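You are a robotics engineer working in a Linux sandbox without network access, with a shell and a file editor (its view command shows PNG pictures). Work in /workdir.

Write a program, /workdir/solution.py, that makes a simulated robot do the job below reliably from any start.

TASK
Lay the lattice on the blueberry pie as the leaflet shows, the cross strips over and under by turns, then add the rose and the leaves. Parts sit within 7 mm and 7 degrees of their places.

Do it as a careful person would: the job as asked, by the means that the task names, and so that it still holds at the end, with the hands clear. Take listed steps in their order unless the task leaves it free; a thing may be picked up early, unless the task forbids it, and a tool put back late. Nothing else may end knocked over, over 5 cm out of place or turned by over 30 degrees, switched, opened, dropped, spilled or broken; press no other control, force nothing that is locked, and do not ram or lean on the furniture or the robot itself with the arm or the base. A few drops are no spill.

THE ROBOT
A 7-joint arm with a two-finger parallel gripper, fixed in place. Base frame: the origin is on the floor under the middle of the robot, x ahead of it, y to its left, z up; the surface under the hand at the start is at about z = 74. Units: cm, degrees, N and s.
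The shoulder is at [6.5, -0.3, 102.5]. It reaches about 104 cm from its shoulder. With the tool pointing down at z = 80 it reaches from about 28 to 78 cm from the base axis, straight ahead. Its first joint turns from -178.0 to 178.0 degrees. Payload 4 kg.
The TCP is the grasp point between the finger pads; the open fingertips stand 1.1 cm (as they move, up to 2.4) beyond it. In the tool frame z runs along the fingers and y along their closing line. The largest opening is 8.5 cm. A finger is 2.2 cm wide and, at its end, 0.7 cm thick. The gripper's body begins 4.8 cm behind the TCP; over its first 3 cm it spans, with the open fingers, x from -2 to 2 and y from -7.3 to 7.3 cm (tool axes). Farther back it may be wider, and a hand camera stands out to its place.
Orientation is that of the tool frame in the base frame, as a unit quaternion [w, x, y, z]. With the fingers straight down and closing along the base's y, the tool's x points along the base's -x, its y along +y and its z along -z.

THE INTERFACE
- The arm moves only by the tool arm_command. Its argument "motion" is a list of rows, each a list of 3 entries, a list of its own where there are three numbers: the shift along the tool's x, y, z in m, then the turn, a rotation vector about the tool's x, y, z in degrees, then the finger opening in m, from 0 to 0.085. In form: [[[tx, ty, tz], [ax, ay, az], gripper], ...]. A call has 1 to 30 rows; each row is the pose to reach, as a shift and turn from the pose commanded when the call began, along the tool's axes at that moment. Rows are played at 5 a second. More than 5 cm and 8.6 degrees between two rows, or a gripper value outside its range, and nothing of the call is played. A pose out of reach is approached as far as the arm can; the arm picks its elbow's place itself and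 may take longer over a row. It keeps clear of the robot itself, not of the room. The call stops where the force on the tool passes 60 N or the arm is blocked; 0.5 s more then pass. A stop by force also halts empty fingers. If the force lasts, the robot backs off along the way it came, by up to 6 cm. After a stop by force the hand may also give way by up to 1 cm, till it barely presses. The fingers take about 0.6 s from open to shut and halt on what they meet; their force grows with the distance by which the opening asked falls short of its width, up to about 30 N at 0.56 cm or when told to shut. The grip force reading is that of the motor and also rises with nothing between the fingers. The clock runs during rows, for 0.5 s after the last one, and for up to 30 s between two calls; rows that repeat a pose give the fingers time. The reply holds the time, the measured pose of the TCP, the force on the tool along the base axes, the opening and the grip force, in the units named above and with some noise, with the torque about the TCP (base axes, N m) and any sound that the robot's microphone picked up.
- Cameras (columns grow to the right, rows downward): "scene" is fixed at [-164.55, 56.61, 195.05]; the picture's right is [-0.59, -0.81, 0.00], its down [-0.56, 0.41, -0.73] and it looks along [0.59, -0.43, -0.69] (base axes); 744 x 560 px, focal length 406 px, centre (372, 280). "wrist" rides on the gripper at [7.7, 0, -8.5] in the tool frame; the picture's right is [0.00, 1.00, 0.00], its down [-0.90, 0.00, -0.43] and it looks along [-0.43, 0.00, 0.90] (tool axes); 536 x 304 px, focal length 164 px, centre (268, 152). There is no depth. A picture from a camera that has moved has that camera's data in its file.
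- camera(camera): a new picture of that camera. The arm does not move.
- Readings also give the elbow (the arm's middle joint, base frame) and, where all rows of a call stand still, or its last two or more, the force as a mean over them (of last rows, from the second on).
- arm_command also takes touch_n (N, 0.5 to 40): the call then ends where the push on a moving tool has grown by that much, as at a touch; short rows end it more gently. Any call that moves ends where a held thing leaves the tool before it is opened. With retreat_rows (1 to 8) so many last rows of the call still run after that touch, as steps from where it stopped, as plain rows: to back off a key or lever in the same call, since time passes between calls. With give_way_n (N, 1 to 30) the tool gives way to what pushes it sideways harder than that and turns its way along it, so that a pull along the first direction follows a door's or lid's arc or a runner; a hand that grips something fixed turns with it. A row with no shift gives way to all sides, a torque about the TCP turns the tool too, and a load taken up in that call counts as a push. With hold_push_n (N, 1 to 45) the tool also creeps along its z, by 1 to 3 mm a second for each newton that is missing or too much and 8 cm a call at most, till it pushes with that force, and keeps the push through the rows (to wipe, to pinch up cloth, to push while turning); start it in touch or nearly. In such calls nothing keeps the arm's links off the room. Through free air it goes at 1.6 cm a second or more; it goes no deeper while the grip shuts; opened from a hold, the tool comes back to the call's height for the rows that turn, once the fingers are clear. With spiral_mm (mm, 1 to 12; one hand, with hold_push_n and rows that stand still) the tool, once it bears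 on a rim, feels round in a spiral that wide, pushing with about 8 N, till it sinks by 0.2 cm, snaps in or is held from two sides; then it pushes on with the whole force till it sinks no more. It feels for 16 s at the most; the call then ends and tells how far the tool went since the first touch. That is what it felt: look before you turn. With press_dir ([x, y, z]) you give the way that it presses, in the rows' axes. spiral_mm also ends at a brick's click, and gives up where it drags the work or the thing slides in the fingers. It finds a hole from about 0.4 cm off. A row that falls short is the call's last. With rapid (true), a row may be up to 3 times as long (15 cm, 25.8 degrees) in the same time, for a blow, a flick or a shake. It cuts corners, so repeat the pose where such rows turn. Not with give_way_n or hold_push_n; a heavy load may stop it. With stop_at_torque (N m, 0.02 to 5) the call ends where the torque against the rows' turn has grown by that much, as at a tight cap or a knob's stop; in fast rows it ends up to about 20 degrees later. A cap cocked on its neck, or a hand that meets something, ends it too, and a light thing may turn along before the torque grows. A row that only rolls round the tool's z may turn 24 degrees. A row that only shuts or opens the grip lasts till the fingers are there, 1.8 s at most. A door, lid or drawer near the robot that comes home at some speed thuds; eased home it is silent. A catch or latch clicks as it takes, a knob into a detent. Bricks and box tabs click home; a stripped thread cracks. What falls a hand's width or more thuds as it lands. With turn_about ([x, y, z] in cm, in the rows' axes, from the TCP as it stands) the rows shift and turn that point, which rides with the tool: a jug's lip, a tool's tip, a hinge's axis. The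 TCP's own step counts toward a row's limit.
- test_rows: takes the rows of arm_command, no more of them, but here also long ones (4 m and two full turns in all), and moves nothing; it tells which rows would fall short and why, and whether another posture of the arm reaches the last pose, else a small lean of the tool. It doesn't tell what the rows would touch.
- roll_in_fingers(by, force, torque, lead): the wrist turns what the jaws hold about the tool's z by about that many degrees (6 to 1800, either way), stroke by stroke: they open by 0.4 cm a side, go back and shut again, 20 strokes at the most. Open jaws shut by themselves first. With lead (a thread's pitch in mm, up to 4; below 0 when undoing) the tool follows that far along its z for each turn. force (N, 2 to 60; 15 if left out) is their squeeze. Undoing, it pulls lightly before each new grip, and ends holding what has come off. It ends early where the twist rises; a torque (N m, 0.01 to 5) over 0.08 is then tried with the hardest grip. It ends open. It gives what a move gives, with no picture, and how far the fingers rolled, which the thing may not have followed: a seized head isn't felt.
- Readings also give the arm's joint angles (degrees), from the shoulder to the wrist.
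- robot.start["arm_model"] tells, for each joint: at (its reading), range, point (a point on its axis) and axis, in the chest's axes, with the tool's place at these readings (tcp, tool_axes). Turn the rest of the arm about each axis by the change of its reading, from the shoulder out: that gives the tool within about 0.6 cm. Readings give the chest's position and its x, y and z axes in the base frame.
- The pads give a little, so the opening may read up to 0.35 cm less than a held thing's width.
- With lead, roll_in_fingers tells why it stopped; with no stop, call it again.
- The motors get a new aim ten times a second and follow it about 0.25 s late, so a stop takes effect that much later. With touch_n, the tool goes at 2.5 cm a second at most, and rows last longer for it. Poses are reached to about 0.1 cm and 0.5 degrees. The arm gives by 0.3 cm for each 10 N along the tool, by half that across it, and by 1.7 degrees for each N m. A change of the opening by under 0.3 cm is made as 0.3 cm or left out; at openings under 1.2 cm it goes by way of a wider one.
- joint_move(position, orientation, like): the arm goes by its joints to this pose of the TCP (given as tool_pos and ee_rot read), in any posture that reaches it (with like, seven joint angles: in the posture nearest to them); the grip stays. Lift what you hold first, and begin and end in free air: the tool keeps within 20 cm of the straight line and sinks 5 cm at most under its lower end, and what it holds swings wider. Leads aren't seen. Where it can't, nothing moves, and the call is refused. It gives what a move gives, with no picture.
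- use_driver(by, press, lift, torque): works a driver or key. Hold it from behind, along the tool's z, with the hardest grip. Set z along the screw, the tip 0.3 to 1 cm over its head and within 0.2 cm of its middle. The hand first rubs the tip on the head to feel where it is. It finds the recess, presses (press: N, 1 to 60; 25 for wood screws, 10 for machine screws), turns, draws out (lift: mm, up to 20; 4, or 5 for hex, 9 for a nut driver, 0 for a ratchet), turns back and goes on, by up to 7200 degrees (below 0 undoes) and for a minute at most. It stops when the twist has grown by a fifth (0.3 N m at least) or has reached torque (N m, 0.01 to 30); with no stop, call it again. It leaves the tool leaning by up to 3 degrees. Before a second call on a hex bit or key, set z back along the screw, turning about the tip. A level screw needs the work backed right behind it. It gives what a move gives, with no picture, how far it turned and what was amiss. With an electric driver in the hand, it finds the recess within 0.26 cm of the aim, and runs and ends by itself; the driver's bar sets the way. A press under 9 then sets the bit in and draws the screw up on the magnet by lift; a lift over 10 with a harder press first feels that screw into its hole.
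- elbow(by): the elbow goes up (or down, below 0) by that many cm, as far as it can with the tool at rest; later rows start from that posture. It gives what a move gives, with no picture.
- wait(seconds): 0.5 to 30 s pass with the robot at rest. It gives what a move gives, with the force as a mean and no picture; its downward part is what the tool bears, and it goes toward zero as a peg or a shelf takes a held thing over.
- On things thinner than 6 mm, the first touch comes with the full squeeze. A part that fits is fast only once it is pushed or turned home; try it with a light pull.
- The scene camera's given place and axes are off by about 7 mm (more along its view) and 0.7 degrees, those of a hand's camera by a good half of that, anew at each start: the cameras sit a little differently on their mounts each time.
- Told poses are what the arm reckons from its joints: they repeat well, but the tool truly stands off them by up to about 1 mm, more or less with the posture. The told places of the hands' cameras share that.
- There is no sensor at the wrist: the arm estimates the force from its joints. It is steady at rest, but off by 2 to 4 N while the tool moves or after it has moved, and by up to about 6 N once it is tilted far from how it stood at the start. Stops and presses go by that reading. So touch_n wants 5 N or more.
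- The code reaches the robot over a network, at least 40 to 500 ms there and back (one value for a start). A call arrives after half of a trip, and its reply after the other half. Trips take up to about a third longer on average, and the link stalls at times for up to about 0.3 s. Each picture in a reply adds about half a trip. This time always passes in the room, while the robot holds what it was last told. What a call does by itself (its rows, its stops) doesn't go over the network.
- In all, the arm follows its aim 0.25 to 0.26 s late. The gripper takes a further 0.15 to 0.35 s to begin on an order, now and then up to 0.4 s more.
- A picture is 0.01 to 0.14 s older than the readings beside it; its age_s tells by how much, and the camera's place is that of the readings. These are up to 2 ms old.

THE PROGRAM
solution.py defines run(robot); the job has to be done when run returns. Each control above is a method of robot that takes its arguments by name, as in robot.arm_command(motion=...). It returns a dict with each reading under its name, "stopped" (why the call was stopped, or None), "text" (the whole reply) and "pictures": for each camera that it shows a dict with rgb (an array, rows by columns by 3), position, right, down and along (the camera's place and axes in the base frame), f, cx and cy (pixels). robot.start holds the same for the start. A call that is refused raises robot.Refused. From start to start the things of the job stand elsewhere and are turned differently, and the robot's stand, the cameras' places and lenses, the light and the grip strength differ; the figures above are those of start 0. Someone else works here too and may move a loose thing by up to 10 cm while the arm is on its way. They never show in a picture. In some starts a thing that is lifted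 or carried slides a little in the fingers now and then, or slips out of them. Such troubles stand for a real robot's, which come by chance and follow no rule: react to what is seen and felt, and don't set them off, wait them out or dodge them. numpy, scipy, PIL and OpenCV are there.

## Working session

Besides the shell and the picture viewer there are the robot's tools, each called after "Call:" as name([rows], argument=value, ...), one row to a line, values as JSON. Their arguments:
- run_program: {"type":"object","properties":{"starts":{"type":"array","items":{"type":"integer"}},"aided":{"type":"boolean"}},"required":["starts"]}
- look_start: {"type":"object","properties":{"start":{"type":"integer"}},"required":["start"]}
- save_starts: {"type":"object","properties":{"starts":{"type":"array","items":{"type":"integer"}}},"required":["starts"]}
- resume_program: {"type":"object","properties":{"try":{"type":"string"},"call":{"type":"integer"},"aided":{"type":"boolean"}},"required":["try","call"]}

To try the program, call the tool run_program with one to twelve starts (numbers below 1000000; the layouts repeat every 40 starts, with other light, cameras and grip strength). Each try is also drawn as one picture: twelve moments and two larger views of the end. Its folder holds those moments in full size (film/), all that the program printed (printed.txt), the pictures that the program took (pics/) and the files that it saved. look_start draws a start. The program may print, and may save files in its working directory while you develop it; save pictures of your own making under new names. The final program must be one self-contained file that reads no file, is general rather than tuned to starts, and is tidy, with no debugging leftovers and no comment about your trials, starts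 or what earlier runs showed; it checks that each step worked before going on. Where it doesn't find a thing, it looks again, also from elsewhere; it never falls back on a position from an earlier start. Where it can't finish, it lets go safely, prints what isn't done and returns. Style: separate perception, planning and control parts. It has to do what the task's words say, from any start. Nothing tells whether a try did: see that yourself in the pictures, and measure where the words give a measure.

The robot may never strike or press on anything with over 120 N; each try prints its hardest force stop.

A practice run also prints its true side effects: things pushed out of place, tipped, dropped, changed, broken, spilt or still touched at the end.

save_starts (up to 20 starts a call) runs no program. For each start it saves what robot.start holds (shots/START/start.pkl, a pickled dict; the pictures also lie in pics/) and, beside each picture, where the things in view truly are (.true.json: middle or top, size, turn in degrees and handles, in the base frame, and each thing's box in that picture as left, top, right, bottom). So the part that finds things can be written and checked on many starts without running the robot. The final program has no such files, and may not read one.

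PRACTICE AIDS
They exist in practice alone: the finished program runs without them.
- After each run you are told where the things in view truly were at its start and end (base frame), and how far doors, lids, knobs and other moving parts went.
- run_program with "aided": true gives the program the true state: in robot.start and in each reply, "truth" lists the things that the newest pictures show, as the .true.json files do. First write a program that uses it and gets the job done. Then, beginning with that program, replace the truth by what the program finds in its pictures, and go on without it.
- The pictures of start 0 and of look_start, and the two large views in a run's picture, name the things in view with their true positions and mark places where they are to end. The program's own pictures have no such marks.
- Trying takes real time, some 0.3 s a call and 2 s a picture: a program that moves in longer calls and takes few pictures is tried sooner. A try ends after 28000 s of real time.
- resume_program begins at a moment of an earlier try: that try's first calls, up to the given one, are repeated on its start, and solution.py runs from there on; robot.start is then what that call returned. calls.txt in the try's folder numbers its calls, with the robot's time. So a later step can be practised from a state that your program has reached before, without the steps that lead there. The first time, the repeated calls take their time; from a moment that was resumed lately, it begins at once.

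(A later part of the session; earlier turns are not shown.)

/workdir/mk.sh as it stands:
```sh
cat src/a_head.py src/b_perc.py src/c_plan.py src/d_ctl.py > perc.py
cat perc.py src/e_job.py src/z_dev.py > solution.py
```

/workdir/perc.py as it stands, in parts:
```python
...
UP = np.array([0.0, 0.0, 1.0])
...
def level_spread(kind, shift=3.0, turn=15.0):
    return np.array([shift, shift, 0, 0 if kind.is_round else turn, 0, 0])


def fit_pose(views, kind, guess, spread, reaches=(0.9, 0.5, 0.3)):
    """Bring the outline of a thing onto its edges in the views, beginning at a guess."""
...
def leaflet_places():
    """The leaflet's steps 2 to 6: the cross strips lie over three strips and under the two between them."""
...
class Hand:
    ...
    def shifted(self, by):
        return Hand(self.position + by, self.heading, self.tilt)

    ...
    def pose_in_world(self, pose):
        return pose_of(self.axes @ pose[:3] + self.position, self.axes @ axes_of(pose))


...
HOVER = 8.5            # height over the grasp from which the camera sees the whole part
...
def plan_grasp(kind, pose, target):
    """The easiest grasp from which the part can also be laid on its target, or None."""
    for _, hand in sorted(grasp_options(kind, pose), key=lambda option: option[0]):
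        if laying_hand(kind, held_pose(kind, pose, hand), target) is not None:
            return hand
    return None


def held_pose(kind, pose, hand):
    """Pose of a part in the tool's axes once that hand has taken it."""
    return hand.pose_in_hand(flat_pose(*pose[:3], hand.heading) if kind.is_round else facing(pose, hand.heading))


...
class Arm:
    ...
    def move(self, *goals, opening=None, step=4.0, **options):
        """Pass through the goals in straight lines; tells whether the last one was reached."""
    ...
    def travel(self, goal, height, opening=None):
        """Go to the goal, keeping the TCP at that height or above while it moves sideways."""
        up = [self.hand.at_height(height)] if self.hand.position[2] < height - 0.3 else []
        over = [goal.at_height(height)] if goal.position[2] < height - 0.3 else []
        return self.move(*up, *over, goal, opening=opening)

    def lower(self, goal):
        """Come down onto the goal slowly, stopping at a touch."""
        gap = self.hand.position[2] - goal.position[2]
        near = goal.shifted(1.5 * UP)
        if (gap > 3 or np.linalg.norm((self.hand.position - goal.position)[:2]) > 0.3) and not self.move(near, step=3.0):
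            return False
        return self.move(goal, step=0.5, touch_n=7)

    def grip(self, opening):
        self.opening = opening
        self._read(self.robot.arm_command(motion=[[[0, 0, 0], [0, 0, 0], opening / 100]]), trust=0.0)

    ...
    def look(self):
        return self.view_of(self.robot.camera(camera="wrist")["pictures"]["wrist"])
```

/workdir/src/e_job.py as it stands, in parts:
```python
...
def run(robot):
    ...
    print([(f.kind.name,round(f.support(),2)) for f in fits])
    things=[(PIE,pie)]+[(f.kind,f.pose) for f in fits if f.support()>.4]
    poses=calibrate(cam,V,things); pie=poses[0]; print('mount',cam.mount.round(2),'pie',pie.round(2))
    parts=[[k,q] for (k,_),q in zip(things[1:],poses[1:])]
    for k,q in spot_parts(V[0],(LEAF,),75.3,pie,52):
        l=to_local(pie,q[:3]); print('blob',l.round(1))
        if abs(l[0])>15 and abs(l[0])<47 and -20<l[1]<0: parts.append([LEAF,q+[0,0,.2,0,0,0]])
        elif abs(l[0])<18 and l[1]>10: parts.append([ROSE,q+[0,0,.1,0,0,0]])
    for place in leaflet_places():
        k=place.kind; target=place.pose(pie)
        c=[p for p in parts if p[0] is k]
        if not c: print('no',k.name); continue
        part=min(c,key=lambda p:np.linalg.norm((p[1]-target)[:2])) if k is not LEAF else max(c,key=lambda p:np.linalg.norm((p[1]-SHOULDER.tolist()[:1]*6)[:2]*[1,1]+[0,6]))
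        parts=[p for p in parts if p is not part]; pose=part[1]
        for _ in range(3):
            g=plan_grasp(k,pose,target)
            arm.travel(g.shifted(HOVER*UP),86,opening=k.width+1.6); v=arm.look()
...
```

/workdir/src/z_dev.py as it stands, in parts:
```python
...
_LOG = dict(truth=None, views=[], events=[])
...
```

Call:
run_program(starts=[9,10,11,12,13,14,15,17], aided=true)

```text
start 9: the program ran to its end; ended at 395 s after 239 calls; force stops 0; side effects: none; picture: runs/012_start9/film.png
truly, at the start (base frame, cm): short frozen strip middle [44.1, -24.8, 75.2], turned 2.0 degrees; long frozen strip middle [43.8, -14.8, 75.2], turned 2.0 degrees; short frozen strip middle [43.9, -19.8, 75.2], turned 2.0 degrees; short frozen strip middle [45.1, 57.6, 75.2], turned 2.0 degrees; long frozen strip middle [43.6, -9.8, 75.2], turned 2.0 degrees; long frozen strip middle [43.5, -4.8, 75.2], turned 2.0 degrees; long frozen strip middle [45.4, 47.6, 75.2], turned 2.0 degrees; short frozen strip middle [45.3, 52.6, 75.2], turned 2.0 degrees; long frozen strip middle [45.5, 42.6, 75.2], turned 2.0 degrees; long frozen strip middle [45.7, 37.6, 75.2], turned 2.0 degrees; pastry leaf middle [62.0, 55.5, 75.2], turned -88.0 degrees; pastry leaf middle [62.2, 48.1, 75.2], turned -88.0 degrees; pastry leaf middle [62.4, 40.7, 75.2], turned -88.0 degrees; pastry leaf middle [60.3, -6.9, 75.2], turned -88.0 degrees; pastry leaf middle [60.6, -14.3, 75.2], turned -88.0 degrees; pastry leaf middle [60.8, -21.7, 75.2], turned -88.0 degrees
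truly, at the end (base frame, cm): short frozen strip middle [42.7, 16.4, 79.5], turned 90.0 degrees; long frozen strip middle [51.6, 12.1, 80.0], turned 1.0 degrees; short frozen strip middle [51.6, 7.6, 79.0], turned 0.0 degrees; short frozen strip middle [60.2, 16.5, 79.5], turned 90.0 degrees; long frozen strip middle [47.1, 16.5, 79.5], turned 90.0 degrees; long frozen strip middle [51.6, 16.5, 79.5], turned 90.0 degrees; long frozen strip middle [51.5, 20.9, 80.0], turned 0.0 degrees; short frozen strip middle [51.5, 25.3, 79.0], turned 0.0 degrees; long frozen strip middle [55.9, 16.5, 79.5], turned 90.0 degrees; long frozen strip middle [51.5, 16.4, 79.0], turned 0.0 degrees; pastry leaf middle [51.5, 12.1, 80.5], turned -90.0 degrees; pastry leaf middle [51.6, 20.9, 80.5], turned -90.0 degrees; pastry leaf middle [58.3, 12.0, 80.5], turned 146.0 degrees; pastry leaf middle [44.9, 20.8, 80.5], turned -35.0 degrees; pastry leaf middle [44.9, 12.0, 80.5], turned 32.0 degrees; pastry leaf middle [58.1, 20.9, 80.5], turned 32.0 degrees
joints [ -37.7   18.1  -50.2   25.1   -6.1   12.9 -109.5] [ 54.7  77.1  23.8 135.4  30.1  86.4  73.5] time 394.0 cpu 13 pics 73

start 10: the program ran to its end; ended at 345 s after 240 calls; force stops 0; side effects: none; picture: runs/012_start10/film.png
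truly, at the start (base frame, cm): short frozen strip middle [52.2, -34.9, 75.2], turned 4.0 degrees; long frozen strip middle [51.5, -24.9, 75.2], turned 4.0 degrees; short frozen strip middle [51.8, -29.9, 75.2], turned 4.0 degrees; short frozen strip middle [53.1, 46.0, 75.2], turned -2.0 degrees; long frozen strip middle [51.2, -19.9, 75.2], turned 4.0 degrees; long frozen strip middle [50.8, -14.9, 75.2], turned 4.0 degrees; long frozen strip middle [52.8, 36.0, 75.2], turned -2.0 degrees; short frozen strip middle [52.9, 41.0, 75.2], turned -2.0 degrees; long frozen strip middle [52.6, 31.0, 75.2], turned -2.0 degrees; long frozen strip middle [52.5, 26.0, 75.2], turned -2.0 degrees; pastry leaf middle [69.8, 42.9, 75.2], turned -92.0 degrees; pastry leaf middle [69.6, 35.5, 75.2], turned -92.0 degrees; pastry leaf middle [69.3, 28.1, 75.2], turned -92.0 degrees; pastry leaf middle [67.8, -16.4, 75.2], turned -86.0 degrees; pastry leaf middle [68.3, -23.8, 75.2], turned -86.0 degrees; pastry leaf middle [68.8, -31.2, 75.2], turned -86.0 degrees
truly, at the end (base frame, cm): short frozen strip middle [47.9, 6.5, 79.7], turned 88.0 degrees; long frozen strip middle [56.6, 2.2, 80.1], turned 0.0 degrees; short frozen strip middle [59.0, -2.3, 79.0], turned 0.0 degrees; short frozen strip middle [65.2, 9.1, 79.5], turned 91.0 degrees; long frozen strip middle [52.6, 9.3, 79.8], turned 88.0 degrees; long frozen strip middle [56.5, 6.5, 79.5], turned 90.0 degrees; long frozen strip middle [56.7, 11.1, 80.3], turned 1.0 degrees; short frozen strip middle [56.6, 15.2, 79.0], turned 0.0 degrees; long frozen strip middle [56.8, 20.9, 78.9], turned 26.0 degrees; long frozen strip middle [56.5, 6.5, 79.0], turned 0.0 degrees; pastry leaf middle [69.7, 42.9, 75.2], turned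 -92.0 degrees; pastry leaf middle [56.6, 11.0, 80.8], turned -89.0 degrees; pastry leaf middle [63.2, 11.2, 80.7], turned -147.0 degrees; pastry leaf middle [50.1, 11.1, 80.9], turned -33.0 degrees; pastry leaf middle [49.9, 2.0, 80.6], turned 32.0 degrees; pastry leaf middle [63.1, 2.1, 80.6], turned -34.0 degrees
joints [-39.1  19.7 -41.5  23.6  -9.6  16.1 -92.1] [ 43.8  76.2  30.6 131.1  26.4  87.   86.7] time 344.4 cpu 13 pics 73

start 11: the program ran to its end; ended at 318 s after 239 calls; force stops 0; side effects: none; picture: runs/012_start11/film.png
truly, at the start (base frame, cm): short frozen strip middle [42.7, -29.1, 75.2], turned 2.0 degrees; long frozen strip middle [42.2, -19.1, 75.2], turned 2.0 degrees; short frozen strip middle [42.5, -24.1, 75.2], turned 2.0 degrees; short frozen strip middle [43.9, 52.9, 75.2], turned 0.0 degrees; long frozen strip middle [42.0, -14.1, 75.2], turned 2.0 degrees; long frozen strip middle [41.8, -9.1, 75.2], turned 2.0 degrees; long frozen strip middle [43.9, 42.9, 75.2], turned 0.0 degrees; short frozen strip middle [43.9, 47.9, 75.2], turned 0.0 degrees; long frozen strip middle [44.0, 37.9, 75.2], turned 0.0 degrees; long frozen strip middle [44.0, 32.9, 75.2], turned 0.0 degrees; pastry leaf middle [60.7, 50.4, 75.2], turned -90.0 degrees; pastry leaf middle [60.7, 43.0, 75.2], turned -90.0 degrees; pastry leaf middle [60.8, 35.6, 75.2], turned -90.0 degrees; pastry leaf middle [58.7, -11.0, 75.2], turned -88.0 degrees; pastry leaf middle [59.0, -18.4, 75.2], turned -88.0 degrees; pastry leaf middle [59.3, -25.8, 75.2], turned -88.0 degrees
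truly, at the end (base frame, cm): short frozen strip middle [55.4, 11.5, 79.5], turned 90.0 degrees; long frozen strip middle [46.5, 7.1, 80.0], turned 0.0 degrees; short frozen strip middle [46.5, 2.7, 79.0], turned 0.0 degrees; short frozen strip middle [37.8, 11.5, 79.5], turned 90.0 degrees; long frozen strip middle [50.8, 11.5, 79.5], turned 90.0 degrees; long frozen strip middle [46.5, 11.5, 79.0], turned 0.0 degrees; long frozen strip middle [46.5, 15.9, 80.0], turned 0.0 degrees; short frozen strip middle [46.5, 20.3, 79.0], turned 0.0 degrees; long frozen strip middle [42.2, 11.5, 79.5], turned 90.0 degrees; long frozen strip middle [46.5, 11.5, 79.5], turned 90.0 degrees; pastry leaf middle [46.5, 7.1, 80.5], turned -90.0 degrees; pastry leaf middle [46.6, 15.9, 80.5], turned -90.0 degrees; pastry leaf middle [53.1, 7.1, 80.5], turned 146.0 degrees; pastry leaf middle [40.0, 16.0, 80.5], turned -34.0 degrees; pastry leaf middle [39.9, 7.1, 80.5], turned 33.0 degrees; pastry leaf middle [53.1, 15.9, 80.5], turned 33.0 degrees
joints [ -51.1   14.4  -49.6   26.4  -11.7   11.8 -121.2] [ 53.9  74.4  26.1 141.7  35.1  86.8  64.5] time 318.3 cpu 12 pics 73

start 12: the program ran to its end; ended at 328 s after 239 calls; force stops 0; side effects: none; picture: runs/012_start12/film.png
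truly, at the start (base frame, cm): short frozen strip middle [60.5, 1.9, 75.2], turned 46.0 degrees; long frozen strip middle [53.2, 8.8, 75.2], turned 46.0 degrees; short frozen strip middle [56.8, 5.4, 75.2], turned 46.0 degrees; short frozen strip middle [3.3, 63.5, 75.2], turned 46.0 degrees; long frozen strip middle [49.6, 12.3, 75.2], turned 46.0 degrees; long frozen strip middle [46.0, 15.7, 75.2], turned 46.0 degrees; long frozen strip middle [10.6, 56.6, 75.2], turned 46.0 degrees; short frozen strip middle [6.9, 60.1, 75.2], turned 46.0 degrees; long frozen strip middle [14.2, 53.2, 75.2], turned 46.0 degrees; long frozen strip middle [17.8, 49.7, 75.2], turned 46.0 degrees; pastry leaf middle [16.8, 73.9, 75.2], turned -44.0 degrees; pastry leaf middle [22.2, 68.8, 75.2], turned -44.0 degrees; pastry leaf middle [27.5, 63.7, 75.2], turned -44.0 degrees; pastry leaf middle [59.5, 26.1, 75.2], turned -44.0 degrees; pastry leaf middle [64.8, 21.0, 75.2], turned -44.0 degrees; pastry leaf middle [70.2, 15.9, 75.2], turned -44.0 degrees
truly, at the end (base frame, cm): short frozen strip middle [29.1, 31.3, 79.5], turned 134.0 degrees; long frozen strip middle [38.5, 34.5, 80.6], turned 45.0 degrees; short frozen strip middle [41.6, 31.4, 79.0], turned 45.0 degrees; short frozen strip middle [41.5, 43.9, 79.5], turned 135.0 degrees; long frozen strip middle [32.2, 34.4, 79.5], turned 135.0 degrees; long frozen strip middle [35.0, 37.7, 79.5], turned 135.0 degrees; long frozen strip middle [32.3, 40.8, 80.4], turned 40.0 degrees; short frozen strip middle [29.1, 43.6, 79.0], turned 45.0 degrees; long frozen strip middle [33.0, 44.2, 79.9], turned 120.0 degrees; long frozen strip middle [35.4, 37.5, 79.0], turned 45.0 degrees; pastry leaf middle [38.7, 34.3, 81.1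], turned -46.0 degrees; pastry leaf middle [32.1, 40.8, 80.9], turned -48.0 degrees; pastry leaf middle [43.2, 38.9, 80.7], turned -169.0 degrees; pastry leaf middle [26.9, 36.5, 80.7], turned 14.0 degrees; pastry leaf middle [34.0, 29.8, 81.5], turned 79.0 degrees; pastry leaf middle [37.0, 45.0, 81.2], turned 72.0 degrees
joints [  -4.9   18.9  -46.4   23.4   -6.7   14.2 -100. ] [ 88.5  75.   21.9 133.7  32.2  89.3  77.3] time 327.4 cpu 13 pics 73

start 13: the program ran to its end; ended at 387 s after 240 calls; force stops 0; side effects: none; picture: runs/012_start13/film.png
truly, at the start (base frame, cm): short frozen strip middle [50.2, -27.9, 75.2], turned 0.0 degrees; long frozen strip middle [50.2, -17.9, 75.2], turned 0.0 degrees; short frozen strip middle [50.2, -22.9, 75.2], turned 0.0 degrees; short frozen strip middle [45.6, 51.6, 75.2], turned -1.0 degrees; long frozen strip middle [50.3, -12.9, 75.2], turned 0.0 degrees; long frozen strip middle [50.3, -7.9, 75.2], turned 0.0 degrees; long frozen strip middle [45.5, 41.6, 75.2], turned -1.0 degrees; short frozen strip middle [45.5, 46.6, 75.2], turned -1.0 degrees; long frozen strip middle [45.4, 36.6, 75.2], turned -1.0 degrees; long frozen strip middle [45.4, 31.6, 75.2], turned -1.0 degrees; pastry leaf middle [62.3, 48.8, 75.2], turned -91.0 degrees; pastry leaf middle [62.3, 41.4, 75.2], turned -91.0 degrees; pastry leaf middle [62.2, 34.0, 75.2], turned -91.0 degrees; pastry leaf middle [67.0, -17.9, 75.2], turned -90.0 degrees; pastry leaf middle [67.0, -25.3, 75.2], turned -90.0 degrees; pastry rose middle [32.8, 16.5, 74.7], turned 33.0 degrees
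truly, at the end (base frame, cm): short frozen strip middle [60.3, 11.6, 79.5], turned 90.0 degrees; long frozen strip middle [51.5, 7.1, 80.0], turned 0.0 degrees; short frozen strip middle [51.5, 2.7, 79.0], turned 0.0 degrees; short frozen strip middle [42.6, 14.0, 79.5], turned 90.0 degrees; long frozen strip middle [55.8, 11.5, 79.5], turned 90.0 degrees; long frozen strip middle [51.5, 11.5, 79.0], turned 0.0 degrees; long frozen strip middle [51.5, 15.9, 80.0], turned 0.0 degrees; short frozen strip middle [51.5, 20.3, 79.0], turned 0.0 degrees; long frozen strip middle [47.2, 11.5, 79.5], turned 90.0 degrees; long frozen strip middle [51.5, 11.5, 79.5], turned 90.0 degrees; pastry leaf middle [51.5, 7.2, 80.5], turned -91.0 degrees; pastry leaf middle [51.6, 15.9, 80.5], turned -91.0 degrees; pastry leaf middle [58.2, 15.9, 80.5], turned -147.0 degrees; pastry leaf middle [44.9, 15.9, 80.5], turned -36.0 degrees; pastry leaf middle [44.8, 7.2, 80.5], turned 31.0 degrees; pastry leaf middle [58.1, 7.1, 80.5], turned -36.0 degrees
joints [ -39.4   20.4  -47.    23.9   -4.6   17.8 -106.2] [ 48.8  75.3  22.  130.8  33.9  87.4  68.7] time 386.0 cpu 13 pics 73

start 14: the program ran to its end; ended at 434 s after 239 calls; force stops 0; side effects: none; picture: runs/012_start14/film.png
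truly, at the start (base frame, cm): short frozen strip middle [62.2, 13.7, 75.2], turned 50.0 degrees; long frozen strip middle [54.6, 20.1, 75.2], turned 50.0 degrees; short frozen strip middle [58.4, 16.9, 75.2], turned 50.0 degrees; short frozen strip middle [3.2, 69.2, 75.2], turned 45.0 degrees; long frozen strip middle [50.8, 23.4, 75.2], turned 50.0 degrees; long frozen strip middle [47.0, 26.6, 75.2], turned 50.0 degrees; long frozen strip middle [10.3, 62.2, 75.2], turned 45.0 degrees; short frozen strip middle [6.7, 65.7, 75.2], turned 45.0 degrees; long frozen strip middle [13.8, 58.6, 75.2], turned 45.0 degrees; long frozen strip middle [17.3, 55.1, 75.2], turned 45.0 degrees; pastry leaf middle [16.9, 79.3, 75.2], turned -45.0 degrees; pastry leaf middle [22.1, 74.0, 75.2], turned -45.0 degrees; pastry leaf middle [27.4, 68.8, 75.2], turned -45.0 degrees; pastry leaf middle [59.8, 37.8, 75.2], turned -40.0 degrees; pastry leaf middle [65.4, 33.0, 75.2], turned -40.0 degrees; pastry leaf middle [71.1, 28.2, 75.2], turned -40.0 degrees
truly, at the end (base frame, cm): short frozen strip middle [41.6, 50.7, 79.5], turned 135.0 degrees; long frozen strip middle [40.2, 43.2, 80.0], turned 45.0 degrees; short frozen strip middle [41.7, 38.4, 79.0], turned 45.0 degrees; short frozen strip middle [29.2, 38.2, 79.5], turned 135.0 degrees; long frozen strip middle [32.2, 41.5, 79.5], turned 135.0 degrees; long frozen strip middle [35.3, 44.6, 79.5], turned 135.0 degrees; long frozen strip middle [34.1, 49.4, 80.0], turned 45.0 degrees; short frozen strip middle [31.0, 52.5, 79.0], turned 45.0 degrees; long frozen strip middle [24.3, 54.3, 79.0], turned 73.0 degrees; long frozen strip middle [35.4, 44.6, 79.0], turned 45.0 degrees; pastry leaf middle [38.4, 41.5,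 80.5], turned -45.0 degrees; pastry leaf middle [32.2, 47.7, 80.5], turned -45.0 degrees; pastry leaf middle [43.2, 46.2, 80.5], turned -169.0 degrees; pastry leaf middle [27.6, 43.0, 80.5], turned 10.0 degrees; pastry leaf middle [33.8, 36.7, 80.5], turned 78.0 degrees; pastry leaf middle [37.0, 52.3, 80.5], turned 77.0 degrees
joints [  5.1  22.3 -53.8  22.7  -6.3  19.5 -98.9] [ 90.9  80.1  24.5 126.5  26.8  86.8  86. ] time 432.8 cpu 13 pics 73

start 15: the program ran to its end; ended at 340 s after 239 calls; force stops 0; side effects: none; picture: runs/012_start15/film.png
truly, at the start (base frame, cm): short frozen strip middle [60.9, 16.3, 75.2], turned 45.0 degrees; long frozen strip middle [53.9, 23.4, 75.2], turned 45.0 degrees; short frozen strip middle [57.4, 19.9, 75.2], turned 45.0 degrees; short frozen strip middle [-1.6, 72.0, 75.2], turned 49.0 degrees; long frozen strip middle [50.4, 27.0, 75.2], turned 45.0 degrees; long frozen strip middle [46.8, 30.5, 75.2], turned 45.0 degrees; long frozen strip middle [5.9, 65.4, 75.2], turned 49.0 degrees; short frozen strip middle [2.1, 68.7, 75.2], turned 49.0 degrees; long frozen strip middle [9.7, 62.1, 75.2], turned 49.0 degrees; long frozen strip middle [13.4, 58.8, 75.2], turned 49.0 degrees; pastry leaf middle [11.4, 82.9, 75.2], turned -41.0 degrees; pastry leaf middle [17.0, 78.0, 75.2], turned -41.0 degrees; pastry leaf middle [60.6, 40.5, 75.2], turned -45.0 degrees; pastry leaf middle [65.8, 35.2, 75.2], turned -45.0 degrees; pastry leaf middle [71.0, 30.0, 75.2], turned -45.0 degrees; freezer rack middle [56.6, 26.1, 74.5], turned -45.0 degrees
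truly, at the end (base frame, cm): short frozen strip middle [25.6, 41.9, 79.5], turned 135.0 degrees; long frozen strip middle [34.8, 44.9, 80.0], turned 45.0 degrees; short frozen strip middle [38.0, 41.8, 79.0], turned 45.0 degrees; short frozen strip middle [38.0, 54.3, 79.5], turned 135.0 degrees; long frozen strip middle [28.7, 45.0, 79.5], turned 134.0 degrees; long frozen strip middle [31.8, 48.2, 79.5], turned 135.0 degrees; long frozen strip middle [28.7, 51.2, 80.0], turned 45.0 degrees; short frozen strip middle [25.6, 54.3, 79.0], turned 45.0 degrees; long frozen strip middle [34.9, 51.2, 79.5], turned 134.0 degrees; long frozen strip middle [31.8, 48.2, 79.0], turned 45.0 degrees; pastry leaf middle [34.9, 45.0, 80.5], turned -46.0 degrees; pastry leaf middle [28.8, 51.3, 80.5], turned -45.0 degrees; pastry leaf middle [39.6, 49.6, 80.5], turned -168.0 degrees; pastry leaf middle [24.0, 46.6, 80.5], turned 11.0 degrees; pastry leaf middle [30.3, 40.2, 80.5], turned 77.0 degrees; pastry leaf middle [33.3, 55.8, 80.5], turned 77.0 degrees
joints [   3.1   24.4  -58.6   22.7  -11.8   22.  -105.4] [ 97.4  87.   24.7 122.8  24.9  85.4  91. ] time 339.6 cpu 13 pics 73

start 17: the program ran to its end; ended at 348 s after 240 calls; force stops 0; side effects: none; picture: runs/012_start17/film.png
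truly, at the start (base frame, cm): short frozen strip middle [63.8, 12.8, 75.2], turned 46.0 degrees; long frozen strip middle [56.6, 19.7, 75.2], turned 46.0 degrees; short frozen strip middle [60.2, 16.3, 75.2], turned 46.0 degrees; short frozen strip middle [2.2, 67.1, 75.2], turned 47.0 degrees; long frozen strip middle [52.9, 23.2, 75.2], turned 46.0 degrees; long frozen strip middle [49.3, 26.6, 75.2], turned 46.0 degrees; long frozen strip middle [9.6, 60.3, 75.2], turned 47.0 degrees; short frozen strip middle [5.9, 63.7, 75.2], turned 47.0 degrees; long frozen strip middle [13.2, 57.0, 75.2], turned 47.0 degrees; long frozen strip middle [16.9, 53.6, 75.2], turned 47.0 degrees; pastry leaf middle [15.5, 77.7, 75.2], turned -43.0 degrees; pastry leaf middle [20.9, 72.7, 75.2], turned -43.0 degrees; pastry leaf middle [62.8, 37.0, 75.2], turned -44.0 degrees; pastry leaf middle [68.2, 31.9, 75.2], turned -44.0 degrees; pastry leaf middle [73.5, 26.8, 75.2], turned -44.0 degrees; pastry rose middle [29.8, 26.0, 74.7], turned -66.0 degrees
truly, at the end (base frame, cm): short frozen strip middle [29.2, 38.3, 79.5], turned 135.0 degrees; long frozen strip middle [38.5, 41.4, 80.0], turned 45.0 degrees; short frozen strip middle [41.7, 38.4, 79.0], turned 45.0 degrees; short frozen strip middle [41.6, 50.7, 79.5], turned 135.0 degrees; long frozen strip middle [32.3, 41.4, 79.5], turned 135.0 degrees; long frozen strip middle [35.5, 44.5, 79.5], turned 135.0 degrees; long frozen strip middle [32.3, 47.6, 80.0], turned 45.0 degrees; short frozen strip middle [29.2, 50.8, 79.0], turned 45.0 degrees; long frozen strip middle [38.5, 47.6, 79.5], turned 135.0 degrees; long frozen strip middle [35.4, 44.5, 79.0], turned 45.0 degrees; pastry leaf middle [38.5, 41.5,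 80.5], turned -45.0 degrees; pastry leaf middle [32.3, 47.6, 80.5], turned -45.0 degrees; pastry leaf middle [37.0, 52.4, 80.5], turned -101.0 degrees; pastry leaf middle [27.6, 42.9, 80.5], turned 10.0 degrees; pastry leaf middle [33.9, 36.7, 80.5], turned 77.0 degrees; pastry leaf middle [43.2, 46.1, 80.5], turned 12.0 degrees
joints [   8.9   23.6  -46.6   23.    -9.4   21.1 -100.8] [ 91.5  78.4  26.4 124.2  25.9  85.7  85.4] time 348.0 cpu 13 pics 73
```

```bash
cd /workdir && cat > ana.py <<'E'
import sys,re
import numpy as np
for d in sys.argv[1:]:
    print('###',d); rows=[]; bad=[]
    for l in open(d+'/log.txt'):
        l=l.strip()
        if l.startswith('=='): rows.append(l[3:].replace(' strip','').split(' twist')[0]); bad.append(False)
        elif not rows: continue
        elif l.startswith('grip'): rows[-1]+=' G'+' '.join(l.split()[-2:])
        elif l.startswith('hold'): rows[-1]+=' H'+' '.join(l.split()[-2:])
        elif l.startswith(('lift','over','after')):
            m=re.search(r'true-exp (\[.*?\]) (\S+) tilt (\S+)',l)
            if m:
                rows[-1]+=' '+l[0].upper()+l.split()[1]+m.group(1).replace(',','')+' '+m.group(2)+' t'+m.group(3)
                if np.abs(eval(m.group(1))).max()>.3 or abs(float(m.group(2)))>3 or float(m.group(3))>1: bad[-1]=True
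        elif l.startswith(('STOP','SOUND','probe','PIE','respot')): rows[-1]+='\n     '+l[:120]; bad[-1]=True
    print('\n'.join(r for r,b in zip(rows,bad) if b))
E
python3 ana.py runs/012_start{9,10,11,12,13,14,15,17} | cut -c1-230
```

```text
### runs/012_start9
rose rose tilt 0 G2.94 0.1 L#46[-0.1 -0.04 -8.36] 0.0 t0 H2.94 0.1
### runs/012_start10
bottom short tilt 0 G2.16 1.0 L#10[-0.11 -0.03 0.0] -0.1 t0 O#11[-0.07 0.02 -0.14] -0.4 t1 H2.13 1.1
     STOP call 33 stopped in row 5: the force on the tool changed by as much as was aske [56.54, -2.36, 81.55] A#12[-2.47 -0.06 0.0] -0.1 t0
cross long tilt 0 G2.16 0.6 L#22[0.01 -0.05 -0.05] -0.4 t0 O#23[2.49 -4.46 -2.46] -0.1 t0 H2.13 0.1 A#24[0.07 4.4 0.0] -0.1 t0
cross long tilt 0 G2.16 0.2 L#26[-0.03 -0.1 -0.07] -0.1 t0 O#27[-0.13 -0.06 -2.03] -0.2 t7 H2.13 0.1 A#28[2.68 -0.2 0.35] -0.1 t7
cross short tilt 0 G2.16 1.0 L#30[-0.06 -0.05 -0.03] 0.6 t0 O#31[-0.18 -0.04 -2.43] 0.8 t0 H2.13 0.1 A#32[2.64 -0.0 0.0] -0.1 t0
cross short tilt 0 G2.16 0.1 L#34[-0.12 -0.08 -0.07] -0.0 t0 O#35[-0.08 -0.08 -0.11] -0.2 t0 H2.19 1.2 A#36[0.09 -0.2 0.2] -2.1 t7
top long tilt 0 G2.08 1.2 L#42[0.05 -0.07 0.02] -0.4 t0 O#43[-0.04 -0.11 -0.01] -0.3 t0 H2.13 0.9 A#44[-0.01 -0.07 0.3] -0.1 t4
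leaf leaf tilt -21 G2.35 1.0 L#50[-0.11 -0.13 -7.87] 0.4 t0 O#51[18.44 11.35 -7.66] 4.0 t0 H2.32 0.0 A#52[-33.43 13.16 -5.3] -2.1 t0
leaf leaf tilt -9 G2.35 1.1 L#54[-0.07 -0.12 0.02] -0.3 t0 O#55[-0.06 -0.12 -0.02] -0.0 t0 H2.35 0.9 A#56[0.07 0.09 0.3] -0.1 t4
leaf leaf tilt 0 G2.4 1.0 L#62[-0.05 -0.0 0.04] -0.9 t0 O#63[-0.06 -0.06 0.02] -0.9 t0 H2.4 1.3 A#64[0.09 0.12 0.05] -0.8 t2
leaf leaf tilt 0 G2.32 1.3 L#70[0.02 -0.06 0.02] 0.2 t0 O#71[0.02 0.02 -0.03] -0.2 t0 H2.32 0.9 A#72[-0.02 -0.35 0.35] 0.6 t4
### runs/012_start11

### runs/012_start12
bottom short tilt 0 G2.15 1.6 L#14[-0.05 0.01 -0.0] 0.2 t0 O#15[-0.09 -0.02 -0.08] 0.4 t0 H2.15 1.0
     STOP call 47 stopped in row 5: the force on the tool changed by as much as was aske [29.06, 43.72, 81.66] A#16[-0.01 0.08 0.0] -0.5 t0
cross long tilt 0 G2.21 1.4 L#22[-0.05 -0.06 -0.04] 0.2 t0 O#23[-3.63 -1.17 -2.32] -15.5 t7 H2.15 0.1
     STOP call 75 stopped in row 5: the force on the tool changed by as much as was aske [37.23, 41.84, 82.35] A#24[0.09 4.46 0.0] -0.5 t0
top long tilt 0 G2.15 1.1 L#38[-0.11 -0.09 0.0] -0.8 t0 O#39[-0.06 -0.06 -0.02] -0.4 t0 H2.15 0.8 A#40[-0.19 -0.39 0.65] -0.5 t4
top long tilt 0 G2.15 0.9 L#42[-0.01 -0.04 -0.02] 0.2 t0 O#43[-0.02 -0.03 -0.1] 0.2 t0 H2.15 1.9
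     STOP call 145 stopped in row 4: the force on the tool changed by as much as was aske [33.29, 41.74, 82.6] A#44[-0.12 -0.07 0.4] -0.5 t3
leaf leaf tilt -15 G2.41 0.1 L#50[0.03 0.06 0.0] -0.9 t0 O#51[0.04 0.06 0.04] -0.3 t0 H2.41 0.8 A#52[0.04 0.19 0.55] -0.5 t3
leaf leaf tilt -3 G2.31 0.6 L#54[0.12 0.0 0.07] -1.1 t0 O#55[0.02 -0.01 0.03] -0.7 t0 H2.31 0.4 A#56[0.0 -0.19 0.4] -1.5 t3
leaf leaf tilt 0 G2.38 1.1 L#58[-0.01 0.09 -0.03] -1.3 t0 O#59[-0.05 -0.02 -0.03] -1.0 t0 H2.38 0.8 A#60[0.14 -0.44 0.2] -1.8 t3
leaf leaf tilt 0 G2.38 1.4 L#62[-0.04 0.05 0.04] -0.7 t0 O#63[-0.04 0.12 0.01] -0.2 t0 H2.38 1.3 A#64[-0.13 -0.23 0.6] -3.2 t3
leaf leaf tilt 0 G2.41 0.2 L#66[-0.08 0.03 -0.02] -0.7 t0 O#67[-0.02 0.02 0.03] -0.4 t0 H2.41 0.6 A#68[-0.15 0.16 0.9] -0.2 t3
leaf leaf tilt 0 G2.41 0.9 L#70[-0.04 -0.02 0.02] -1.5 t0 O#71[0.06 -0.01 -0.06] -0.9 t0 H2.41 0.4 A#72[0.42 -0.64 0.1] 2.2 t3
### runs/012_start13
cross short tilt 0 G2.16 1.3 L#34[0.02 0.04 -0.05] 0.5 t0 O#35[-0.02 -0.0 -2.65] 0.3 t0 H2.12 0.1 A#36[2.52 0.11 0.0] -0.1 t0
### runs/012_start14
bottom short tilt 0 G2.16 1.0 L#14[-0.01 0.0 -0.04] -0.0 t0 O#15[0.03 0.01 -0.12] 0.1 t0 H2.12 0.4 A#16[-2.51 0.1 0.0] 0.0 t0
cross long tilt 0 G2.16 1.1 L#22[0.0 0.01 -0.06] 0.1 t0 O#23[2.44 -4.42 -2.47] 0.4 t0 H2.12 0.0 A#24[0.0 4.36 -0.5] -90.0 t0
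cross short tilt 0 G2.2 0.5 L#34[-0.0 0.02 -0.01] 0.1 t0 O#35[0.09 -0.03 -0.03] 0.1 t0 H2.2 0.7 A#36[-0.15 0.07 0.2] 0.0 t3
top long tilt 0 G2.16 1.1 L#38[0.02 -0.07 -0.05] 0.1 t0 O#39[0.03 0.04 -0.07] 0.1 t0 H2.16 1.5 A#40[-2.45 -0.02 0.0] 0.0 t0
top long tilt 0 G2.16 1.2 L#42[-0.03 -0.06 -0.1] 0.0 t0 O#43[-0.06 -0.04 -2.49] -0.1 t0 H2.12 1.0 A#44[-2.52 0.09 0.0] 0.0 t0
### runs/012_start15

### runs/012_start17
```

```bash
cd /workdir && python3 - <<'E'
s=open('src/e_base.py').read()
head=s[:s.index("    for place in leaflet_places():")]
body='''
    strips=[p for p in parts if p[0].is_strip]; strips.sort(key=lambda p: p[1][1])
    T=[(strips[0],0,2.12),(strips[1],.4,2.12),(strips[2],0,2.12),(strips[3],.4,2.12),(strips[4],.4,2.105),(strips[5],0,2.105)]
    for (k,pose),deep,c in T:
        g=plan_grasp(k,pose,pose)
        arm.travel(g.shifted(HOVER*UP),84,opening=k.width+1.6); v=arm.look()
        pose=fit_pose([v],k,pose,level_spread(k)).pose; g=plan_grasp(k,pose,pose).shifted(-deep*UP)
        arm.lower(g); arm.grip(c); print('==',k.name,deep,c,arm.hand.position,arm.width,arm.squeeze)
        held=held_pose(k,pose,arm.hand)
        arm.move(g.shifted(2*UP)); t0=_LOG['t']; out=''
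        for n in range(8):
            r=robot.wait(seconds=.5 if n<1 else 2); v=arm.look(); p=arm.hand.pose_in_world(held)
            t=min([t for t in _LOG['truth'] if 'strip' in t['name']],key=lambda t:np.linalg.norm(np.array(t['centre'])-p[:3]))
            dz=sum(t['foot_top_z'])/2+.25-p[2]
            out+=f" {r['time_s']-t0:.1f}s:{dz:.2f}/t{t['tilt']}/{r['grasp_force']}"
            if dz<-1: break
        print(out)
        arm.lower(g.shifted(.2*UP)); arm.grip(k.width+1.6)
        arm.move(g.shifted(HOVER*UP))
'''
open('src/e_job.py','w').write(head+body)
E
sh mk.sh
```

```text
(no output)
```

Call:
run_program(starts=[14,11,10], aided=true)

```text
start 14: the program ran to its end; ended at 281 s after 150 calls; force stops 0; side effects: none; picture: runs/013_start14/film.png
truly, at the start (base frame, cm): short frozen strip middle [62.2, 13.7, 75.2], turned 50.0 degrees; long frozen strip middle [54.6, 20.1, 75.2], turned 50.0 degrees; short frozen strip middle [58.4, 16.9, 75.2], turned 50.0 degrees; short frozen strip middle [3.2, 69.2, 75.2], turned 45.0 degrees; long frozen strip middle [50.8, 23.4, 75.2], turned 50.0 degrees; long frozen strip middle [47.0, 26.6, 75.2], turned 50.0 degrees; long frozen strip middle [10.3, 62.2, 75.2], turned 45.0 degrees; short frozen strip middle [6.7, 65.7, 75.2], turned 45.0 degrees; long frozen strip middle [13.8, 58.6, 75.2], turned 45.0 degrees; long frozen strip middle [17.3, 55.1, 75.2], turned 45.0 degrees; pastry leaf middle [16.9, 79.3, 75.2], turned -45.0 degrees; pastry leaf middle [22.1, 74.0, 75.2], turned -45.0 degrees; pastry leaf middle [27.4, 68.8, 75.2], turned -45.0 degrees; pastry leaf middle [59.8, 37.8, 75.2], turned -40.0 degrees; pastry leaf middle [65.4, 33.0, 75.2], turned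 -40.0 degrees; pastry leaf middle [71.1, 28.2, 75.2], turned -40.0 degrees
truly, at the end (base frame, cm): short frozen strip middle [62.3, 13.7, 75.2], turned 50.0 degrees; long frozen strip middle [54.6, 20.2, 75.2], turned 50.0 degrees; short frozen strip middle [58.4, 16.9, 75.2], turned 50.0 degrees; short frozen strip middle [3.2, 69.2, 75.2], turned 45.0 degrees; long frozen strip middle [50.8, 23.4, 75.2], turned 50.0 degrees; long frozen strip middle [47.0, 26.6, 75.2], turned 50.0 degrees; long frozen strip middle [10.3, 62.2, 75.2], turned 45.0 degrees; short frozen strip middle [6.7, 65.7, 75.2], turned 45.0 degrees; long frozen strip middle [13.8, 58.6, 75.2], turned 45.0 degrees; long frozen strip middle [17.4, 55.1, 75.2], turned 45.0 degrees; pastry leaf middle [16.9, 79.3, 75.2], turned -45.0 degrees; pastry leaf middle [22.1, 74.0, 75.2], turned -45.0 degrees; pastry leaf middle [27.4, 68.8, 75.2], turned -45.0 degrees; pastry leaf middle [59.8, 37.8, 75.2], turned -40.0 degrees; pastry leaf middle [65.4, 33.0, 75.2], turned -40.0 degrees; pastry leaf middle [71.1, 28.2, 75.2], turned -40.0 degrees
joints [  9.4  29.  -36.9  70.8  -4.1  40.6 -99.1] [76.4 52.9 24.6 94.1 13.8 80.2 72.6] time 280.7 cpu 10 pics 55

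start 11: the program ran to its end; ended at 216 s after 158 calls; force stops 0; side effects: none; picture: runs/013_start11/film.png
truly, at the start (base frame, cm): short frozen strip middle [42.7, -29.1, 75.2], turned 2.0 degrees; long frozen strip middle [42.2, -19.1, 75.2], turned 2.0 degrees; short frozen strip middle [42.5, -24.1, 75.2], turned 2.0 degrees; short frozen strip middle [43.9, 52.9, 75.2], turned 0.0 degrees; long frozen strip middle [42.0, -14.1, 75.2], turned 2.0 degrees; long frozen strip middle [41.8, -9.1, 75.2], turned 2.0 degrees; long frozen strip middle [43.9, 42.9, 75.2], turned 0.0 degrees; short frozen strip middle [43.9, 47.9, 75.2], turned 0.0 degrees; long frozen strip middle [44.0, 37.9, 75.2], turned 0.0 degrees; long frozen strip middle [44.0, 32.9, 75.2], turned 0.0 degrees; pastry leaf middle [60.7, 50.4, 75.2], turned -90.0 degrees; pastry leaf middle [60.7, 43.0, 75.2], turned -90.0 degrees; pastry leaf middle [60.8, 35.6, 75.2], turned -90.0 degrees; pastry leaf middle [58.7, -11.0, 75.2], turned -88.0 degrees; pastry leaf middle [59.0, -18.4, 75.2], turned -88.0 degrees; pastry leaf middle [59.3, -25.8, 75.2], turned -88.0 degrees
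truly, at the end (base frame, cm): short frozen strip middle [42.6, -29.1, 75.2], turned 2.0 degrees; long frozen strip middle [42.3, -19.1, 75.2], turned 2.0 degrees; short frozen strip middle [42.4, -24.0, 75.2], turned 2.0 degrees; short frozen strip middle [43.9, 52.9, 75.2], turned 0.0 degrees; long frozen strip middle [42.1, -14.1, 75.2], turned 2.0 degrees; long frozen strip middle [41.9, -9.1, 75.2], turned 2.0 degrees; long frozen strip middle [43.9, 42.9, 75.2], turned 0.0 degrees; short frozen strip middle [43.9, 47.9, 75.2], turned 0.0 degrees; long frozen strip middle [44.0, 37.9, 75.2], turned 0.0 degrees; long frozen strip middle [43.9, 32.9, 75.2], turned 0.0 degrees; pastry leaf middle [60.7, 50.4, 75.2], turned -90.0 degrees; pastry leaf middle [60.7, 43.0, 75.2], turned -90.0 degrees; pastry leaf middle [60.8, 35.6, 75.2], turned -90.0 degrees; pastry rose middle [29.9, -0.5, 74.7], turned -21.0 degrees; freezer rack middle [47.7, 42.9, 74.5], turned -90.0 degrees; blueberry pie middle [46.5, 11.5, 76.4], turned -90.0 degrees
joints [ -48.2   14.5  -47.    87.2    0.4   26.3 -113.7] [ 34.1  47.1  14.2 117.8  15.7  72.9  63.7] time 216.2 cpu 10 pics 59

start 10: the program ran to its end; ended at 216 s after 146 calls; force stops 0; side effects: none; picture: runs/013_start10/film.png
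truly, at the start (base frame, cm): short frozen strip middle [52.2, -34.9, 75.2], turned 4.0 degrees; long frozen strip middle [51.5, -24.9, 75.2], turned 4.0 degrees; short frozen strip middle [51.8, -29.9, 75.2], turned 4.0 degrees; short frozen strip middle [53.1, 46.0, 75.2], turned -2.0 degrees; long frozen strip middle [51.2, -19.9, 75.2], turned 4.0 degrees; long frozen strip middle [50.8, -14.9, 75.2], turned 4.0 degrees; long frozen strip middle [52.8, 36.0, 75.2], turned -2.0 degrees; short frozen strip middle [52.9, 41.0, 75.2], turned -2.0 degrees; long frozen strip middle [52.6, 31.0, 75.2], turned -2.0 degrees; long frozen strip middle [52.5, 26.0, 75.2], turned -2.0 degrees; pastry leaf middle [69.8, 42.9, 75.2], turned -92.0 degrees; pastry leaf middle [69.6, 35.5, 75.2], turned -92.0 degrees; pastry leaf middle [69.3, 28.1, 75.2], turned -92.0 degrees; pastry leaf middle [67.8, -16.4, 75.2], turned -86.0 degrees; pastry leaf middle [68.3, -23.8, 75.2], turned -86.0 degrees; pastry leaf middle [68.8, -31.2, 75.2], turned -86.0 degrees
truly, at the end (base frame, cm): short frozen strip middle [52.3, -34.9, 75.2], turned 4.0 degrees; long frozen strip middle [51.5, -25.0, 75.2], turned 4.0 degrees; short frozen strip middle [51.8, -30.0, 75.2], turned 4.0 degrees; short frozen strip middle [53.1, 46.0, 75.2], turned -2.0 degrees; long frozen strip middle [51.2, -20.0, 75.2], turned 4.0 degrees; long frozen strip middle [50.8, -14.9, 75.2], turned 4.0 degrees; long frozen strip middle [52.8, 36.0, 75.2], turned -2.0 degrees; short frozen strip middle [52.9, 41.0, 75.2], turned -2.0 degrees; long frozen strip middle [52.6, 31.0, 75.2], turned -2.0 degrees; long frozen strip middle [52.5, 26.0, 75.2], turned -2.0 degrees; pastry leaf middle [69.8, 42.9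, 75.2], turned -92.0 degrees; pastry leaf middle [69.6, 35.5, 75.2], turned -92.0 degrees; pastry rose middle [37.3, -3.9, 74.7], turned -131.0 degrees; freezer rack middle [56.6, 35.9, 74.5], turned -92.0 degrees; blueberry pie middle [56.5, 6.5, 76.4], turned -90.0 degrees; white bearing block middle [43.5, 52.5, 75.2], turned -90.0 degrees
joints [-38.1  25.2 -30.9  72.1  -7.5  38.1 -92.3] [31.3 52.5 30.6 97.8  7.9 78.1 80.6] time 215.6 cpu 10 pics 53
```

```bash
cd /workdir && for s in 14 11 10; do echo "### $s"; grep -v -E "^blob|^\[\(|^mount" runs/013_start$s/log.txt | cut -c1-200; done
```

```text
### 14
== short strip 0 2.12 [62.26 13.69 77.5 ] 2.2 0.8
 1.5s:0.01/t0/1.2 5.3s:0.01/t0/1.1 9.0s:0.01/t0/1.3 12.6s:0.01/t0/1.2 16.5s:0.01/t0/1.2 20.3s:0.01/t0/1.2 24.1s:0.01/t0/1.2 27.8s:0.01/t0/1.1
== short strip 0.4 2.12 [58.4  16.88 77.06] 2.12 0.7
 1.5s:-0.06/t0/0.7 5.2s:-0.06/t0/0.8 9.1s:-0.06/t0/0.5 12.8s:-0.06/t0/0.4 16.5s:-0.06/t0/0.6 20.5s:-0.06/t0/0.7 24.3s:-0.06/t0/0.2 28.0s:-0.06/t0/0.8
== long strip 0 2.12 [55.64 21.36 77.41] 2.16 0.5
 1.5s:-0.08/t0/0.3 5.2s:-0.13/t0/0.6 8.9s:-0.23/t0/1.0 12.6s:-2.08/t0/0.1
== long strip 0.4 2.12 [51.78 24.62 77.01] 2.16 0.2
 1.6s:-0.01/t0/0.4 5.3s:-0.01/t0/0.4 9.2s:-0.01/t0/0.7 13.0s:-0.01/t0/0.6 16.8s:-0.01/t0/1.1 20.6s:-0.01/t0/0.6 24.4s:-0.01/t0/0.9 28.1s:-0.01/t0/0.2
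== long strip 0.4 2.105 [47.92 27.85 77.09] 2.16 0.6
 1.7s:0.04/t0/0.6 5.3s:-0.01/t0/0.8 9.2s:-0.01/t0/0.5 13.0s:-0.01/t0/1.0 16.8s:-0.01/t0/0.6 20.6s:-0.01/t0/0.5 24.3s:-0.01/t0/0.8 28.1s:-0.01/t0/0.9
== long strip 0 2.105 [18.43 56.19 77.54] 2.2 0.7
 1.6s:-0.03/t0/0.6 5.5s:-0.03/t0/1.0 9.3s:-0.03/t0/0.8 13.0s:-0.03/t0/0.9 16.8s:-0.03/t0/0.6 20.5s:-0.03/t0/0.7 24.3s:-0.03/t0/1.1 28.1s:-0.03/t0/0.6
### 11
== short strip 0 2.12 [ 42.69 -29.11  77.49] 2.2 0.7
 1.1s:-0.03/t0/1.0 3.8s:-0.03/t0/1.0 6.5s:-0.03/t0/1.4 9.2s:-0.03/t0/1.0 11.9s:-0.03/t0/1.3 14.6s:-0.03/t0/1.6 17.4s:-0.03/t0/1.4 20.1s:-0.03/t0/1.0
== short strip 0.4 2.12 [ 42.46 -24.07  77.05] 2.12 0.6
 1.1s:-0.01/t0/0.4 3.8s:-0.01/t0/0.4 6.5s:-0.01/t0/0.4 9.2s:-0.01/t0/0.2 11.9s:-0.01/t0/0.7 14.6s:-0.01/t0/0.7 17.3s:-0.01/t0/0.3 20.0s:-0.01/t0/0.8
== long strip 0 2.12 [ 43.84 -19.09  77.49] 2.15 1.2
 1.1s:-0.01/t0/1.2 3.8s:-0.01/t0/1.4 6.5s:-0.01/t0/0.8 9.2s:-0.01/t0/0.7 11.9s:-0.06/t0/0.6 14.7s:-0.06/t0/1.5 17.4s:-0.11/t0/1.2 20.1s:-0.11/t0/0.8
== long strip 0.4 2.12 [ 43.65 -14.08  77.07] 2.15 0.9
 1.1s:0.00/t0/0.3 3.8s:0.00/t0/1.1 6.5s:0.00/t0/0.5 9.2s:0.00/t0/0.2 11.9s:0.00/t0/0.1 14.6s:0.00/t0/0.5 17.4s:0.00/t0/0.8 20.1s:0.00/t0/0.1
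== long strip 0.4 2.105 [43.44 -8.97 77.12] 2.15 0.3
 1.0s:0.03/t0/0.5 3.8s:0.03/t0/0.9 6.5s:0.03/t0/0.4 9.2s:0.03/t0/1.0 11.9s:0.03/t0/0.2 14.6s:0.03/t0/0.3 17.3s:0.03/t0/0.5 20.0s:0.03/t0/0.5
== long strip 0 2.105 [45.62 32.9  77.46] 2.12 1.0
 1.1s:0.01/t0/0.8 3.9s:0.01/t0/1.1 6.5s:0.01/t0/0.8 9.3s:0.01/t0/1.0 12.0s:0.01/t0/1.3 14.7s:0.01/t0/0.8 17.4s:0.01/t0/1.0 20.1s:0.01/t0/0.5
### 10
== short strip 0 2.12 [ 52.04 -34.9   77.4 ] 2.13 1.1
 1.1s:-0.01/t0/0.9 4.1s:-0.01/t0/0.7 7.0s:-0.01/t0/0.7 10.0s:-0.01/t0/0.7 12.9s:-0.01/t0/1.3 15.9s:-0.01/t0/0.4 18.8s:-0.01/t0/1.1 21.8s:-0.01/t0/1.0
== short strip 0.4 2.12 [ 51.76 -30.02  77.04] 2.13 0.1
 1.2s:-0.03/t0/0.5 4.1s:0.02/t0/0.2 7.1s:0.02/t0/0.5 10.0s:0.02/t0/0.3 13.0s:0.02/t0/0.8 15.9s:0.02/t0/0.2 18.8s:0.02/t0/0.4 21.8s:0.02/t0/0.1
== long strip 0 2.12 [ 53.05 -24.91  77.47] 2.16 0.7
 1.2s:-0.02/t0/0.7 4.2s:-1.97/t0/0.1
== long strip 0.4 2.12 [ 52.7  -19.89  77.07] 2.16 0.2
 1.2s:-0.05/t0/0.3 4.1s:-0.05/t0/0.3 7.1s:-0.05/t0/0.1 10.0s:-0.05/t0/0.4 12.9s:-0.05/t0/0.6 15.9s:-0.05/t0/0.8 18.9s:-0.05/t0/0.8 21.8s:-0.05/t0/0.2
== long strip 0.4 2.105 [ 52.43 -14.9   77.13] 2.16 0.5
 1.2s:-0.01/t0/0.7 4.2s:-0.01/t0/0.8 7.1s:-0.01/t0/0.5 10.0s:-0.01/t0/1.0 13.0s:-0.01/t0/0.8 15.9s:-0.01/t0/0.7 18.9s:-0.01/t0/1.2 21.8s:-0.01/t0/1.0
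== long strip 0 2.105 [54.01 25.97 77.46] 2.13 1.6
 1.2s:0.00/t0/0.8 4.1s:0.00/t0/0.9 7.1s:0.00/t0/0.8 10.0s:0.00/t0/1.1 12.9s:0.00/t0/1.2 15.9s:0.00/t0/1.0 18.8s:0.00/t0/0.8 21.8s:0.00/t0/1.0
```

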